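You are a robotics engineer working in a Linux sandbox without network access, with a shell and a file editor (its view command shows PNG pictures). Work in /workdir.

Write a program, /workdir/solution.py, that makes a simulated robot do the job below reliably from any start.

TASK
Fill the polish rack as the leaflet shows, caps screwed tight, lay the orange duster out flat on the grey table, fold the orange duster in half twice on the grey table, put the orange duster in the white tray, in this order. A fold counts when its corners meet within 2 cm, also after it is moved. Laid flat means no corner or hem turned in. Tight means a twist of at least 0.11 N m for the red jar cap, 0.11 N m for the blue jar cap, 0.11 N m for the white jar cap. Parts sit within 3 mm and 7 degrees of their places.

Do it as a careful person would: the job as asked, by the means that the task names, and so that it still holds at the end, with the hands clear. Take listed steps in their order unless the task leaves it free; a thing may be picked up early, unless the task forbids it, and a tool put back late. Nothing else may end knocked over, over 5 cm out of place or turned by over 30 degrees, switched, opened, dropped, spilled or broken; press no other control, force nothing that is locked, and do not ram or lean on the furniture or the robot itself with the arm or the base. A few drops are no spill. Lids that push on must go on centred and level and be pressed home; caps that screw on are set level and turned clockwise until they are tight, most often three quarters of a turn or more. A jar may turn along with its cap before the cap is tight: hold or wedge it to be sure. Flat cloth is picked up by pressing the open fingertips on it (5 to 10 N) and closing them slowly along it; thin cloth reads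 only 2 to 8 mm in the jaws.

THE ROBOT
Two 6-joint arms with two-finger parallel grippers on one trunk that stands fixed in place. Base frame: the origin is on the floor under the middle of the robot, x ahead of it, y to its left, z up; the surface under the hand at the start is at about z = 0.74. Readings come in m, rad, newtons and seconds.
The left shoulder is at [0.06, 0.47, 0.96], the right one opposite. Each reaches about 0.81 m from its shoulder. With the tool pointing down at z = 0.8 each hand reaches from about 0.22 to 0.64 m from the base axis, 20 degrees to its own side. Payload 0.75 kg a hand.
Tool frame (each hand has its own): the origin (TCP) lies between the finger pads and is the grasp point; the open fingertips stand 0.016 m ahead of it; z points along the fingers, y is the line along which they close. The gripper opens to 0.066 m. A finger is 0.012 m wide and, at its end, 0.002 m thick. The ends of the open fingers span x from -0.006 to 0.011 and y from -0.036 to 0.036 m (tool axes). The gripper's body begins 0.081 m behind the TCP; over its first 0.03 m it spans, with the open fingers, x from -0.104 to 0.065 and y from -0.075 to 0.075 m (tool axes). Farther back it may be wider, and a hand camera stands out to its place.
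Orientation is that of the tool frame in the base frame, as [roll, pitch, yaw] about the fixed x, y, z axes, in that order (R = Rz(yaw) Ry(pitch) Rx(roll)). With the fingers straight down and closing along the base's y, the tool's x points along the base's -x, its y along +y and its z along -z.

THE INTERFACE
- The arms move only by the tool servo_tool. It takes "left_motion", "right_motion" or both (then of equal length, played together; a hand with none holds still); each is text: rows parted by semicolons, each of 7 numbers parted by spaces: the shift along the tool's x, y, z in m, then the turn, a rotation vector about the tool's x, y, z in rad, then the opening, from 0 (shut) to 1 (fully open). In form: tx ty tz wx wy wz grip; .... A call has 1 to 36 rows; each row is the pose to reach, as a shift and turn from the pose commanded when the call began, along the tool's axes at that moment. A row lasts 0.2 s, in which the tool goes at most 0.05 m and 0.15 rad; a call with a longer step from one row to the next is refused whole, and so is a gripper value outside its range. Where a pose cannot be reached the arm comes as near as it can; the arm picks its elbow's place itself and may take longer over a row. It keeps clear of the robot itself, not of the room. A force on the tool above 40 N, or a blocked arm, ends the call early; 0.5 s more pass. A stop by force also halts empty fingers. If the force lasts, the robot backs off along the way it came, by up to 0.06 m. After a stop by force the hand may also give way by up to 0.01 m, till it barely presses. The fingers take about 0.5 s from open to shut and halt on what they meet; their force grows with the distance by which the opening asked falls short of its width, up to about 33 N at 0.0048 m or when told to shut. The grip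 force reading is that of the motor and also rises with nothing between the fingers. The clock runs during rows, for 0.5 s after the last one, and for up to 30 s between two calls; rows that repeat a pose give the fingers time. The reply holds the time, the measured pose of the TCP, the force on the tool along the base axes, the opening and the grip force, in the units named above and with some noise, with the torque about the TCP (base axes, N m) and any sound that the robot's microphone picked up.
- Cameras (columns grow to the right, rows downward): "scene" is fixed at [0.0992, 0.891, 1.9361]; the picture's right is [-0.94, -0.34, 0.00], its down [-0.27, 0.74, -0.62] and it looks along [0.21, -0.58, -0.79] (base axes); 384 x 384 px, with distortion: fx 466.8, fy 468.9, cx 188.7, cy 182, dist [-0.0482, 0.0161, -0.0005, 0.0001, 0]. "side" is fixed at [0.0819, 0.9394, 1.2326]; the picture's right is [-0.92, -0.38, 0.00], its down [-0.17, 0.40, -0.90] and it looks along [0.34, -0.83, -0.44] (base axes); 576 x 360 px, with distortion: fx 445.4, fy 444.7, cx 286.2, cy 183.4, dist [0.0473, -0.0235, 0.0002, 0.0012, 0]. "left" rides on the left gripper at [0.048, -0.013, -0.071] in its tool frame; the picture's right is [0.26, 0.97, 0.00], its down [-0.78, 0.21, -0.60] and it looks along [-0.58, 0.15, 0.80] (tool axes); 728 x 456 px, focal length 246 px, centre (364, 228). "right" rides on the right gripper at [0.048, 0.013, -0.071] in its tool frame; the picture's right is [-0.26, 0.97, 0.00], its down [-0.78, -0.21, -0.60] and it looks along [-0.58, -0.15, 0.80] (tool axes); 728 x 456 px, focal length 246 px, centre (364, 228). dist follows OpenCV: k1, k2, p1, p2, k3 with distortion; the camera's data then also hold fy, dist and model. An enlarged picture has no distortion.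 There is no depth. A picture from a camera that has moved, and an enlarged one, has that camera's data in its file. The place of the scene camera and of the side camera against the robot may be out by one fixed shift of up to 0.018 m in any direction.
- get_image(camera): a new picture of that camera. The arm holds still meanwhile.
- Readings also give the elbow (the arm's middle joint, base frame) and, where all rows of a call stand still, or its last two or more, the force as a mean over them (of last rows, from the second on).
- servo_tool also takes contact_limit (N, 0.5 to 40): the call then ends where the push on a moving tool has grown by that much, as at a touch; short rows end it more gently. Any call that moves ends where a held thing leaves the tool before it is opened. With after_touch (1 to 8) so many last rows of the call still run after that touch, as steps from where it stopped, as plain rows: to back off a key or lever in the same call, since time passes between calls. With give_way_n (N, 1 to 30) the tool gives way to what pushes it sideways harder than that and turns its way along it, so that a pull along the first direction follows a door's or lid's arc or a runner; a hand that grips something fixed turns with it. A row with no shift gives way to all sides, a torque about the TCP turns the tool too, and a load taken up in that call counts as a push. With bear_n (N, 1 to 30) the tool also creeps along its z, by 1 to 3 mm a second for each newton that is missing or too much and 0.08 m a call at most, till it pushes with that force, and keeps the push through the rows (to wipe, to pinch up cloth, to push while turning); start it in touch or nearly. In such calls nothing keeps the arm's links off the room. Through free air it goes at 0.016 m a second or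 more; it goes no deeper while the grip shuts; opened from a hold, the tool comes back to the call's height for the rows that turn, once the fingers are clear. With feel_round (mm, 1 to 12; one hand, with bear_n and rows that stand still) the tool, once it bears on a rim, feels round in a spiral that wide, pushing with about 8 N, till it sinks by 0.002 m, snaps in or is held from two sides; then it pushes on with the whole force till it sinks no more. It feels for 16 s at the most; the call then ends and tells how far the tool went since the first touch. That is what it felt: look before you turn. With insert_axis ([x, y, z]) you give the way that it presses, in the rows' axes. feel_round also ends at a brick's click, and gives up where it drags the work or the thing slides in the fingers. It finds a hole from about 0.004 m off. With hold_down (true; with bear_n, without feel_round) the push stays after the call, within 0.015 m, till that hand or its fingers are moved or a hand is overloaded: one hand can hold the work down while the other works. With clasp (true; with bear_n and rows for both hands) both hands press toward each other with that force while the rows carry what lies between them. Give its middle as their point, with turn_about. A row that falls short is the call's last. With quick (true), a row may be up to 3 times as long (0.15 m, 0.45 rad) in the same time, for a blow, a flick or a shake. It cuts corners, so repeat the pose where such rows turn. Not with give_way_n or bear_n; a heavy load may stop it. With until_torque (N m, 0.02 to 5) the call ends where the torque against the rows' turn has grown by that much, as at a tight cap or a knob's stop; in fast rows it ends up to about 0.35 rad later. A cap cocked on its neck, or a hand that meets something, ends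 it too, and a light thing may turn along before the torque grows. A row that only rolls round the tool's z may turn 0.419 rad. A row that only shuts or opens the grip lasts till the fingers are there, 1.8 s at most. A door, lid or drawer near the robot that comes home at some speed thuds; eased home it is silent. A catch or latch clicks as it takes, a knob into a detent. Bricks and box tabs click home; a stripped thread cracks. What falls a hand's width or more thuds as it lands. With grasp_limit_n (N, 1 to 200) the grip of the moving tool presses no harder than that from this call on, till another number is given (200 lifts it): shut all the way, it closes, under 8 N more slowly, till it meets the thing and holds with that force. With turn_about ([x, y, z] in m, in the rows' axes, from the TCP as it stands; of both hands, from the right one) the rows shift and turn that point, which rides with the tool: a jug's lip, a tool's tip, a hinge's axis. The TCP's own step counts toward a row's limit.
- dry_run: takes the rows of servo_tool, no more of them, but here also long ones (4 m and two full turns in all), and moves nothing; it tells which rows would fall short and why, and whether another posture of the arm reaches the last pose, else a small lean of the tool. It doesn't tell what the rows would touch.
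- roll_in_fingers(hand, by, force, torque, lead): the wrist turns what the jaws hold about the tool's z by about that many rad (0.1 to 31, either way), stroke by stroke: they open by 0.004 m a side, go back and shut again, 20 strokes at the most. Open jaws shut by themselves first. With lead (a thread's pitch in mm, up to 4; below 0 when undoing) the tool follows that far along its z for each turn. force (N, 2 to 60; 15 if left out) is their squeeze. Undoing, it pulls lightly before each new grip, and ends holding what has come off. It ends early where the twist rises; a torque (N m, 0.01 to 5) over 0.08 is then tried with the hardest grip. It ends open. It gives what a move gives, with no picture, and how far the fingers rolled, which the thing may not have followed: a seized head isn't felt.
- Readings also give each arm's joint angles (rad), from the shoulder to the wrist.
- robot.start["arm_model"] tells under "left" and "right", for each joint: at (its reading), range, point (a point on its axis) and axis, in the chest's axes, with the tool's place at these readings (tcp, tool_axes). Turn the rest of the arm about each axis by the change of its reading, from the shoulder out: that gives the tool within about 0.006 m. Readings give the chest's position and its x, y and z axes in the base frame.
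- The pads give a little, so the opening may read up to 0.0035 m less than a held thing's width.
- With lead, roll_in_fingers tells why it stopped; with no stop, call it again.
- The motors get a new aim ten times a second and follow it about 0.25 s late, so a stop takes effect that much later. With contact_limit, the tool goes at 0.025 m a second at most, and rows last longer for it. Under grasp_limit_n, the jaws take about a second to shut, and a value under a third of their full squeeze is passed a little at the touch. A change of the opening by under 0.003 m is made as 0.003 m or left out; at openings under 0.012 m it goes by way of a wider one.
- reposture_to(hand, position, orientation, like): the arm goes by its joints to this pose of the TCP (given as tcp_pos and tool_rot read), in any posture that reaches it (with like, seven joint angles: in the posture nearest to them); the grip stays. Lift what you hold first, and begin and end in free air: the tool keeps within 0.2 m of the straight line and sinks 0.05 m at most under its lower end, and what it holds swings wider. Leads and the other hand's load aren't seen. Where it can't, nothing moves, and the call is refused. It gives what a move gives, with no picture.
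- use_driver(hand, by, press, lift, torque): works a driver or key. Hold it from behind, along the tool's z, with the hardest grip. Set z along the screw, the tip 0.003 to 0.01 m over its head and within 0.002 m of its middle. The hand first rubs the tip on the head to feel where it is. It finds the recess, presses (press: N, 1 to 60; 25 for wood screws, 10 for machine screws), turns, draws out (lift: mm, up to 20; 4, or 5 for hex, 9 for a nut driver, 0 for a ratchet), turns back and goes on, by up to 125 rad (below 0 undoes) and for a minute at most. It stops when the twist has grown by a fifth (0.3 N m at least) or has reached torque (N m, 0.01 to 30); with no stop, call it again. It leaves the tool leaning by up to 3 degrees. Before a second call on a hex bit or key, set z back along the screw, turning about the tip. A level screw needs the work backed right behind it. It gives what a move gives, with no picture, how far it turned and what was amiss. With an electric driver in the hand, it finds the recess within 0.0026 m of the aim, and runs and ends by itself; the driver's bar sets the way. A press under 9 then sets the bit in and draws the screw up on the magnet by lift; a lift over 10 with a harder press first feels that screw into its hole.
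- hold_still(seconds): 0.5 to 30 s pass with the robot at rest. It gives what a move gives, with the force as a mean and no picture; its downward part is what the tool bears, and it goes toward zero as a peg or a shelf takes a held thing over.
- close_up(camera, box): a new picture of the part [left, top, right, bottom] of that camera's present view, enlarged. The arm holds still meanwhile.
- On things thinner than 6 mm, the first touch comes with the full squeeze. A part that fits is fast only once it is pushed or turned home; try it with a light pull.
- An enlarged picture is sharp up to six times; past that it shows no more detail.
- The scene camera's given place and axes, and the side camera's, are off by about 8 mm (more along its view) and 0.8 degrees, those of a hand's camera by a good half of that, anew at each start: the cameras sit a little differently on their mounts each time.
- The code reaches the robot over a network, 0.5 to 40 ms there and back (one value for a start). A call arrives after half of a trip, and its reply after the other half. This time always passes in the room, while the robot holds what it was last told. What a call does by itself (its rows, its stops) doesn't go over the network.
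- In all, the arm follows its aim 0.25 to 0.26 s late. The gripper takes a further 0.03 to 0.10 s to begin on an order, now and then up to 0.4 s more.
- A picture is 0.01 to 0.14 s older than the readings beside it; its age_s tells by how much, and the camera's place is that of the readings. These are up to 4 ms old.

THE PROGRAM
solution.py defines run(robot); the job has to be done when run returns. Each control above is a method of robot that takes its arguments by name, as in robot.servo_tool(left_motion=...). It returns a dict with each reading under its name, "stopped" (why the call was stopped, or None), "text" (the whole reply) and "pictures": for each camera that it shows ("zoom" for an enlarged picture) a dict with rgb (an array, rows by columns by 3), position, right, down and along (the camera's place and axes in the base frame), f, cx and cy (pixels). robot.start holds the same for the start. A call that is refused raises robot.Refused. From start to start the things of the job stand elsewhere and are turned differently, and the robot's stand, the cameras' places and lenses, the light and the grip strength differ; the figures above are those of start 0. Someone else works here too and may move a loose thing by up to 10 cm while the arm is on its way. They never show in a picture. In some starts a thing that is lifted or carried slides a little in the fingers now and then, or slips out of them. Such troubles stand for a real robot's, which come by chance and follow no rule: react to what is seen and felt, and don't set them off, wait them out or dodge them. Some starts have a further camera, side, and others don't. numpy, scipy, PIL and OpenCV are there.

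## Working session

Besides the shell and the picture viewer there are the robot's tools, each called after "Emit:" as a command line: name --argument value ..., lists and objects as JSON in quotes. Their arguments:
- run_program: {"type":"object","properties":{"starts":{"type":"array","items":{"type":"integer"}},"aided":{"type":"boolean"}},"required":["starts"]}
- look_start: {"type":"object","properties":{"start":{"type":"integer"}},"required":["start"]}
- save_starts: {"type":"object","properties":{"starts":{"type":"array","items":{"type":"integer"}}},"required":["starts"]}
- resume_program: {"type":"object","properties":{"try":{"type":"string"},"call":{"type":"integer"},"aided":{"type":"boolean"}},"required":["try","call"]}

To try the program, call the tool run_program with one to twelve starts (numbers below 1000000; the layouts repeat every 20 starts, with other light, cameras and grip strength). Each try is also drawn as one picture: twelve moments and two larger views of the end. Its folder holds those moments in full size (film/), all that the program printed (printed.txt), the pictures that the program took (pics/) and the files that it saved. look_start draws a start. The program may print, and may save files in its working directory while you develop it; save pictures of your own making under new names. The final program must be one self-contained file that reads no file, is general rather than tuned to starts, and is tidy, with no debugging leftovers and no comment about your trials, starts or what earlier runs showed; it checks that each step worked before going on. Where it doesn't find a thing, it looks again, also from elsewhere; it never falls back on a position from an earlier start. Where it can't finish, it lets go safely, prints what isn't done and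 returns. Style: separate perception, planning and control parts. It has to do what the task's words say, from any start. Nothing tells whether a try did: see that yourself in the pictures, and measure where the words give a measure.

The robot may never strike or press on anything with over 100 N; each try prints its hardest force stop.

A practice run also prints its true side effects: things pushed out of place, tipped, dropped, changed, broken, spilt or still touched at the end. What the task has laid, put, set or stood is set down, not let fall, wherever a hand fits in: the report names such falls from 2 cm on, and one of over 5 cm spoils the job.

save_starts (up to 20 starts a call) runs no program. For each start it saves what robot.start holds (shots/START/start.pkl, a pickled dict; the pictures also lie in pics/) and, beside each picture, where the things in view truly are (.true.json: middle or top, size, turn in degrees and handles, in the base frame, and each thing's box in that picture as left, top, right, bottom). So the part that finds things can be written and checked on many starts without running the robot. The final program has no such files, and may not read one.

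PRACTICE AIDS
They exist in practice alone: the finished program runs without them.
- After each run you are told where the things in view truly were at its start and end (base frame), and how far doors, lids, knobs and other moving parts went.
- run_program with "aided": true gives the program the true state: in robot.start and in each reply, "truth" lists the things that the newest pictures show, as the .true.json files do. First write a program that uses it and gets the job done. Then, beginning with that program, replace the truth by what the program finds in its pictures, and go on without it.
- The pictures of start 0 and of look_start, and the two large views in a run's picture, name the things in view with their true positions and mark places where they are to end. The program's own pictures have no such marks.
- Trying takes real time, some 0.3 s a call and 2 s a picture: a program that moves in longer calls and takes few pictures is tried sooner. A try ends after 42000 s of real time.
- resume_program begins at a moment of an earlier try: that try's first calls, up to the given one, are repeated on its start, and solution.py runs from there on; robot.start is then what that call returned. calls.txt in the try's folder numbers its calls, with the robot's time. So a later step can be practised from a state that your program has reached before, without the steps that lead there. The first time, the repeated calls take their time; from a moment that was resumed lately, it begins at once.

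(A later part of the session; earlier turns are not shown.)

```bash
cd /workdir && cat src/c_views.py src/g_cloth.py src/h_plan.py src/j_job.py
```

```text
# ======================================================================================
# Perception: pictures and edges
# ======================================================================================

PICTURE = np.array([728, 456])
FOCAL = 246.0
FAINTEST_EDGE = 2.5
# Cross-sections of a finger, from its tip back: tool z, half width, thickness.
FINGER = np.array([[17, 6.5, 3], [-22, 12, 24], [-30, 13, 35], [-40, 14, 42], [-56, 16, 42]]) / 1000


def camera_pose(picture):
    axes = np.column_stack([picture["right"], picture["down"], picture["along"]])
    return pose(Rotation.from_matrix(axes).as_matrix(), picture["position"])


def zoom_box(camera, points, margin):
    """The part of a hand camera's view that holds the points, with a margin round them."""
    local = apply(inv(camera), np.atleast_2d(points))
    depth = np.maximum(local[:, 2:], 0.02)
    where, spread = FOCAL * local[:, :2] / depth, FOCAL * margin * norm(local)[:, None] / depth ** 2
    low, high = (where - spread).min(axis=0), (where + spread).max(axis=0)
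    half = np.clip(np.max((high - low) / PICTURE), 1 / 6, 1) * PICTURE / 2
    middle = np.clip((PICTURE + low + high) / 2, half, PICTURE - half)
    return [int(round(value)) for value in (*(middle - half), *(middle + half))]


def pixels(image, where):
    """Interpolates an image at an array of (column, row) places."""
    flat = (where.reshape(-1, 2) - 0.5).astype(np.float32)
    count = len(flat)
    grid = np.resize(flat, (-(-count // 1024), 1024, 2))
    values = cv2.remap(image, grid, None, cv2.INTER_LINEAR, borderMode=cv2.BORDER_CONSTANT)
    return values.reshape(-1, *image.shape[2:])[:count].reshape(*where.shape[:-1], *image.shape[2:])


def pinhole(camera, points, focal=FOCAL, centre=PICTURE / 2):
    local = apply(inv(camera), points)
    return local[..., :2] / np.maximum(local[..., 2:], 1e-3) * focal + centre


def clear_of_fingers(mount, opening, focal=FOCAL, centre=PICTURE / 2):
    """A mask of the pixels that the fingers leave clear."""
    clear = np.zeros(PICTURE[::-1], np.uint8)
    clear[2:-2, 2:-2] = 1
    for side in (-1, 1):
        sections = [[[x, side * (opening / 2 + y), z] for x in (-half, half) for y in (-0.0007, thick)]
                    for z, half, thick in FINGER]
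        sections.append([[x, side * (opening / 2 + y), -0.06] for x in (0.02, 0.03) for y in (0, 0.05)])
        for a, b in zip(sections, sections[1:]):
            corners = np.clip(pinhole(mount, a + b, focal, centre), -2e4, 2e4)
            cv2.fillConvexPoly(clear, cv2.convexHull(corners.astype(np.int32)), 0)
    return clear


def line_field(colours, blur):
    """How clearly each pixel lies on an edge, as a vector at twice the angle of the edge's normal."""
    shades = np.log(cv2.GaussianBlur(colours, (0, 0), blur / 2) + 0.08).astype(np.float32)
    slopes = (cv2.Sobel(shades, -1, 1, 0) + 1j * cv2.Sobel(shades, -1, 0, 1)) * blur
    lines = (slopes ** 2).mean(axis=2) / ((np.abs(slopes) ** 2).mean(axis=2) + 0.3)
    return cv2.GaussianBlur(np.dstack([lines.real, lines.imag]).astype(np.float32), (0, 0), blur)


def line_vectors(tangents):
    """What line_field holds at edges that run in these directions."""
    angles = 2 * bearing(tangents.T) + np.pi
    return np.column_stack([np.cos(angles), np.sin(angles)])


class View:
    """A hand camera's picture, with the camera's calibrated pose and the parts that the fingers leave clear."""

    def __init__(self, picture, arm):
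        self.rgb = cv2.GaussianBlur(picture["rgb"].astype(np.float32), (0, 0), 0.8)
        self.focal, self.centre = picture["f"], np.array([picture["cx"], picture["cy"]])
        self.joints, self.opening = arm.joints, arm.opening
        self.aim = inv(arm.reported @ arm.mount) @ camera_pose(picture)
        self.locate(arm)

    def locate(self, arm):
        self.tool = arm.true_tool(self.joints, arm.errors)
        self.camera = self.tool @ arm.true_mount(arm.errors) @ self.aim
        self.clear = clear_of_fingers(inv(self.tool) @ self.camera, self.opening, self.focal, self.centre)

    @property
    def eye(self):
        return self.camera[:3, 3]

    def project(self, points, camera=None):
        return pinhole(self.camera if camera is None else camera, points, self.focal, self.centre)

    def on_plane(self, where, z):
        flat = (np.asarray(where, float) - self.centre) / self.focal
        rays = np.concatenate([flat, np.ones_like(flat[..., :1])], axis=-1) @ self.camera[:3, :3].T
        return self.eye + rays * (z - self.eye[2]) / np.minimum(rays[..., 2:], -1e-3)

    def hide(self, points):
        """Marks what lies behind a thing as out of sight."""
        cv2.fillConvexPoly(self.clear, cv2.convexHull(np.clip(self.project(points), -2e4, 2e4).astype(np.int32)), 0)

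    def sees(self, points):
        return pixels(self.clear, self.project(points)) > 0

    def colours(self, points):
        return pixels(self.rgb, self.project(points))

    def white(self):
        """The colour of the grey table, which fills much of the view, in this picture's light."""
        colours = self.rgb[::4, ::4][self.clear[::4, ::4] > 0]
        greys = colours[np.ptp(colours, axis=1) < 0.3 * colours.max(axis=1)]
        if len(greys) < 50:
            return np.full(3, 160.0)
        light = greys.sum(axis=1)
        return np.median(greys[light > 0.75 * np.percentile(light, 90)], axis=0)

    def tints(self, points):
        """Red against green, blue against green, and brightness, as logarithms relative to the table's grey."""
        logs = np.log(self.colours(points) / self.white() + 0.02)
        return logs @ np.array([[1, -1, 0], [0, -1, 1], [1 / 3] * 3]).T

    def edges_near(self, points, directions, span):
        """Seeks the strongest edge across each model point, up to `span` metres to either side.

        Returns the places found, the normals there and the edges' strengths (zero where hidden).
        """
        where = self.project(points)
        tangents = unit(self.project(points + 1e-4 * directions) - where)
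        normals = np.column_stack([-tangents[:, 1], tangents[:, 0]])
        width = max(1.5, span * self.focal / norm(points.mean(axis=0) - self.eye))
        steps = np.arange(-width - 1, width + 1.01, 0.5)
        lines = where[:, None] + steps[:, None] * normals[:, None]
        profile = sum(pixels(self.rgb, lines + k * tangents[:, None]) for k in (-1.5, 0, 1.5)) / 3
        slope = norm(profile[:, 2:] - profile[:, :-2]) * (pixels(self.clear, lines)[:, 1:-1] > 0)
        best = np.argmax(slope[:, 1:-1] * (1 - 0.3 * (steps[2:-2] / width) ** 2), axis=1) + 1
        before, peak, after = (slope[np.arange(len(best)), best + k] for k in (-1, 0, 1))
        offset = steps[best + 1] + 0.5 * np.clip((before - after) / np.minimum(2 * (before + after - 2 * peak), -1e-6), -1, 1)
        summit = (peak >= np.maximum(before, after)) & (np.minimum(before, after) > 0)
        return where + offset[:, None] * normals, normals, peak * summit


@dataclass
class Shape:
    """A rigid thing's model: convex solids, which show their outlines, and closed lines on its upper side."""
    solids: list
    lines: list
    spacing: float = 0.002

    def edges(self, eye):
        """Points and directions along the edges that show from this place in the model's frame."""
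        found = [along_outline(line, self.spacing) for line in self.lines]
        turn = turning(Z, -eye)

        def flat(points):
            rays = (points - eye) @ turn
            return (rays[:, :2] / rays[:, 2:]).astype(np.float32)

        hulls = [solid[cv2.convexHull(flat(solid), returnPoints=False).ravel()] for solid in self.solids]
        for k, hull in enumerate(hulls):
            points, directions = along_outline(hull, self.spacing)
            for other in map(flat, hulls[:k] + hulls[k + 1:]):
                free = [cv2.pointPolygonTest(other, point, False) < 0 for point in flat(points).tolist()]
                points, directions = points[free], directions[free]
            found.append((points, directions))
        return [np.vstack(lists) for lists in zip(*found)]


@dataclass
class Fit:
    """A model's pose, with the share of its edges that is in view and the share of these that the pictures bear out."""
    frame: np.ndarray
    visible: float = 0.0
    matched: float = 0.0

    @property
    def merit(self):
        return self.matched * min(self.visible, 0.7)


def fit_shape(views, shape, frame, spans, slack=(1,) * 6, floor=0.0):
    """Draws a model onto the pictures' edges, over ever shorter spans.

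    `slack` tells how far it is likely to shift and turn about its own axes. What lies below `floor` is hidden.
    """
    start = frame
    for span in spans:
        samples, total, visible = [], 0, 0
        for view in views:
            points, directions = shape.edges(apply(inv(frame), view.eye))
            exposed = apply(frame, points)[:, 2] > floor
            points, directions = points[exposed], directions[exposed]
            seen = view.sees(apply(frame, points)) if len(points) else np.zeros(0, bool)
            total, visible = total + len(points), visible + seen.sum()
            if seen.any():
                places, normals, strength = view.edges_near(apply(frame, points), directions @ frame[:3, :3].T, span)
                good = strength > FAINTEST_EDGE
                samples.append((view, points[good], places[good], normals[good], norm(frame[:3, 3] - view.eye) / view.focal))
        if sum(len(sample[1]) for sample in samples) < 20:
            return Fit(frame)

        def misses(twist):
            moved = frame @ nudge(twist)
            stray = inv(start) @ moved
            gaps = [((view.project(apply(moved, points)) - places) * normals).sum(axis=1) * size
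                    for view, points, places, normals, size in samples]
            return np.r_[np.concatenate(gaps), 0.002 * np.r_[stray[:3, 3], cv2.Rodrigues(stray[:3, :3])[0].ravel()] / slack]

        def loss(squares):
            values = np.array([np.log1p(squares), 1 / (1 + squares), -1 / (1 + squares) ** 2])
            values[:, -6:] = [squares[-6:], np.ones(6), np.zeros(6)]
            return values

        fit = least_squares(misses, np.zeros(6), loss=loss, f_scale=span / 5, x_scale=[0.01] * 3 + [0.2] * 3, max_nfev=12)
        frame = frame @ nudge(fit.x)
    sizes = np.concatenate([np.full(len(sample[1]), sample[4]) for sample in samples])
    return Fit(frame, visible / total, np.sum(np.abs(fit.fun[:-6]) < np.maximum(0.0006, 0.7 * sizes)) / visible)


class Chart:
    """A grid on a level plane, onto which pictures are laid as if seen from above."""

    def __init__(self, low, high, z, cell):
        self.low, self.z, self.cell = np.array(low[:2], float), z, cell
        xs, ys = (np.arange(a, b, cell) for a, b in zip(low[:2], high[:2]))
        self.points = np.stack([*np.meshgrid(xs, ys), np.full((len(ys), len(xs)), z)], axis=-1)

    def place(self, cells):
        flat = self.low + np.asarray(cells, float) * self.cell
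        return np.concatenate([flat, np.full_like(flat[..., :1], self.z)], axis=-1)

    def cells(self, points):
        return (np.asarray(points)[..., :2] - self.low) / self.cell


# ======================================================================================
# Perception: the duster
# ======================================================================================

SIDE = 0.27
THICKNESS = 0.004
STEP = 0.002


def orangeness(colours, white):
    """Above zero for the duster's colour, below it for everything else."""
    red, green, blue = np.moveaxis(colours / white + 0.01, -1, 0)
    return np.minimum(np.log(red / green) - 0.31, np.log(green / blue) - 0.12)


def evenly_spaced(outline):
    """A closed outline, smoothed, running anticlockwise in steps of STEP."""
    if np.cross(outline, np.roll(outline, -1, axis=0))[:, 2].sum() < 0:
        outline = outline[::-1]
    outline = np.mean([np.roll(outline, shift, axis=0) for shift in range(-2, 3)], axis=0)
    way = np.r_[0, np.cumsum(norm(np.diff(outline, axis=0)))]
    return np.column_stack([np.interp(np.arange(0, way[-1] + STEP / 2, STEP), way, values) for values in outline.T])


class Spread:
    """The duster's outline, as far as all the views agree on it."""

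    def __init__(self, views, z=TABLE + THICKNESS):
        self.chart = chart = Chart((0.15, -0.7), (0.85, 0.6), z, 0.0015)
        seen = np.array([view.sees(chart.points) for view in views])
        orange = np.array([orangeness(view.colours(chart.points), view.white()) > 0 for view in views]) & seen
        mask = (orange.any(axis=0) & (orange == seen).all(axis=0)).astype(np.uint8)
        mask = cv2.morphologyEx(cv2.morphologyEx(mask, cv2.MORPH_CLOSE, np.ones((3, 3))), cv2.MORPH_OPEN, np.ones((3, 3)))
        contours, _ = cv2.findContours(mask, cv2.RETR_EXTERNAL, cv2.CHAIN_APPROX_NONE)
        contour = max(contours, key=cv2.contourArea, default=np.zeros((1, 1, 2), np.int32))
        self.area = cv2.contourArea(contour) * chart.cell ** 2
        self.outline = evenly_spaced(chart.place(contour[:, 0]))
        self.mask = cv2.drawContours(np.zeros_like(mask), [contour], -1, 1, cv2.FILLED)
        self.centre = chart.points[self.mask > 0].mean(axis=0)
        blind = cv2.dilate((~seen.any(axis=0)).astype(np.uint8), np.ones((7, 7)))
        self.unseen = self.outline[pixels(blind, chart.cells(self.outline) + 0.5) > 0]

    def at(self, index):
        return self.outline[np.asarray(index) % len(self.outline)]

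    def angles(self, reach):
        """The outline's inner angle at each of its points, measured over `reach` steps to either side."""
        ahead, behind = (np.roll(self.outline, shift, axis=0) - self.outline for shift in (-reach, reach))
        return (bearing(behind.T) - bearing(ahead.T)) % (2 * np.pi)

    def tips(self):
        """The outline's sharp points: their indices, and how much each looks like a corner of the duster."""
        near, middle, far = (self.angles(reach) for reach in (8, 14, 20))
        sharpness = near + middle
        sharpest = np.min([np.roll(sharpness, shift) for shift in range(-10, 11)], axis=0)
        found = np.flatnonzero((sharpness == sharpest) & (middle < 2.3))
        misfit = ((near - 1.75) / 0.5) ** 2 + ((middle - 1.65) / 0.45) ** 2 + ((far - 1.6) / 0.5) ** 2
        return found, np.exp(-misfit[found] / 2)

    def inward(self, index):
        return unit(np.cross(Z, self.at(index + 5) - self.at(index - 5)))


# ======================================================================================
# Planning
# ======================================================================================

SIGHT_LINE = unit(np.array([-0.23, 0.0, 1.0]))


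def parking(arm):
    """Where a hand waits, high up and to its own side."""
    place = arm.shoulder + [0.22, -0.06 * arm.sense, 0.1]
    return pose(downward(arm.bearing_to(place)), place)


def looking_at(arm, target, turn, distance):
    """The tool pose of this orientation whose camera has the target in clear view past the fingers."""
    eye = arm.true_mount(arm.errors)[:3, 3]
    return pose(turn, target - turn @ (eye + SIGHT_LINE * distance))


def sight_test(arm):
    """A function that tells which points the camera would see from a tool pose, past the open fingers."""
    mount = arm.true_mount(arm.errors)
    clear = cv2.erode(clear_of_fingers(mount, FULL_OPENING), np.ones((21, 21)))

    def in_sight(frame, points):
        columns, rows = np.clip(pinhole(frame @ mount, points), 0, PICTURE - 1).astype(int).T
        return clear[rows, columns] > 0

    return in_sight


def vantage(arm, points, side=None):
    """A pose from which the camera sees the points, from near by and steeply above, or from the given side."""
    centre, in_sight, options = np.mean(points, axis=0), sight_test(arm), []
    home = arm.bearing_to(centre)
    for lean, swing, roll, distance in itertools.product(np.arange(-0.3, 0.8, 0.12), (-0.8, 0, 0.8),
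                                                         np.linspace(-1.6, 1.6, 9), (0.17, 0.22, 0.28, 0.35, 0.42)):
        frame = looking_at(arm, centre, downward(home + roll, lean, home + swing), distance)
        if frame[2, 3] > TABLE + 0.11 and frame[0, 3] > 0.2 and arm.reaches(frame):
            rays = unit(apply(frame, arm.mount[:3, 3]) - points)
            steepness = rays[:, 2] if side is None else np.maximum(rays @ unit(Z + 0.6 * side), 0)
            options.append((np.mean(in_sight(frame, points) * steepness ** 1.5) - 0.4 * distance - 0.02 * abs(roll), frame))
    if not options:
        raise Setback(f"the {arm.side} hand cannot get a view of {np.round(centre, 2)}")
    return max(options, key=lambda option: option[0])[1]


def calibration_poses(arm, rack, count):
    """Poses that see the rack and differ as much as possible in every joint."""
    centre, in_sight, options = rack[:3, 3], sight_test(arm), []
    marks = apply(rack, RACK_EDGES[0][::12])
    steepest = 0.45 if norm(centre - arm.shoulder) < 0.7 else 0.8
    draws = np.random.default_rng(0).uniform([0.22, -0.55, 0.14, -1.7, 0, -np.pi], [centre[0], 0.15, 0.42, 1.7, steepest, np.pi],
                                             (12000, 6))
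    for x, y, height, roll, lean, toward in draws:
        place = np.array([x, centre[1] + y, TABLE + height])
        frame = pose(downward(arm.bearing_to(place) + roll, lean, toward), place)
        if angle_between(place - centre, Z) < 1.0 and in_sight(frame, marks).mean() > 0.85 and arm.reaches(frame, 0.1):
            joints = arm.solve(frame)
            if abs(joints[3]) < 0.9 and 0.4 < joints[4] < 1.9:
                options.append((frame, joints * [2, 1.5, 1, 1.5, 1, 1], norm(place - centre) + 0.08))
    if len(options) < count:
        raise Setback(f"the {arm.side} hand cannot get the rack into view")
    nearest = min(distance for _, _, distance in options)
    postures = np.array([posture for _, posture, _ in options])
    merit = np.array([(nearest / distance) ** 0.7 for _, _, distance in options])
    chosen = [int(np.argmin(norm(postures - postures.mean(axis=0))))]
    while len(chosen) < count:
        chosen.append(int(np.argmax(merit * norm(postures[:, None] - postures[chosen]).min(axis=1))))
    tour = chosen[:1]
    while len(tour) < count:
        tour.append(min(set(chosen) - set(tour), key=lambda k: norm(postures[k] - postures[tour[-1]])))
    return [options[k][0] for k in tour]


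# ======================================================================================
# The job
# ======================================================================================

class Bench:
    """Gets the robot ready: finds the rack and calibrates both arms on it."""

    def __init__(self, body):
        self.body = body
        self.rack = None

    def search_rack(self, arm):
        for y, lean in ((0.35, 0.45), (0.35, 0.2), (0.15, 0.45), (0.55, 0.45), (0.35, 0.7), (-0.05, 0.6)):
            self.body.move({arm: pose(downward(0, lean), [0.36, y, TABLE + 0.28])}, grip=1, rest=2)
            guess = guess_rack(self.body.look(arm), [0.5, y], 0.28)
            rack = spot_rack(self.body.look(arm, apply(guess, RACK_OUTLINE), 0.04), guess)
            if rack is not None:
                self.rack = rack_pose(*rack[:2, 3], bearing(rack[:3, 0]))
                return
        raise Setback("the rack was not found")

    def calibrate(self, arm, free_rack):
        """Views the rack from many postures; tells whether one set of the arm's errors explains nearly all views."""
        sightings, misfit = [], []
        for frame in calibration_poses(arm, self.rack, 10):
            if not arm.reaches(frame, 0):
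                continue
            self.body.move({arm: frame}, rest=3)
            view = self.body.look(arm, apply(self.rack, RACK_OUTLINE), 0.025 if len(sightings) > 2 else 0.06)
            rack = spot_rack(view, self.rack)
            if rack is not None:
                sightings.append((view, view.project(apply(rack, RACK_MARKS))))
                self.rack, misfit = calibrate(arm, sightings, self.rack, free_rack)
        return len(sightings) >= 7 and np.sort(misfit)[-2] < 1.5

    def prepare_left(self):
        left, right = self.body.arms
        self.body.move({right: parking(right)})
        for _ in range(3):
            self.search_rack(left)
            if self.calibrate(left, True):
                return
        raise Setback("the left arm could not be calibrated")

    def prepare_right(self):
        left, right = self.body.arms
        for _ in range(3):
            self.body.move({left: parking(left)})
            calibrated = self.calibrate(right, False)
            self.body.move({right: parking(right)})
            if calibrated:
                return
            self.search_rack(left)
        raise Setback("the right arm could not be calibrated")
```

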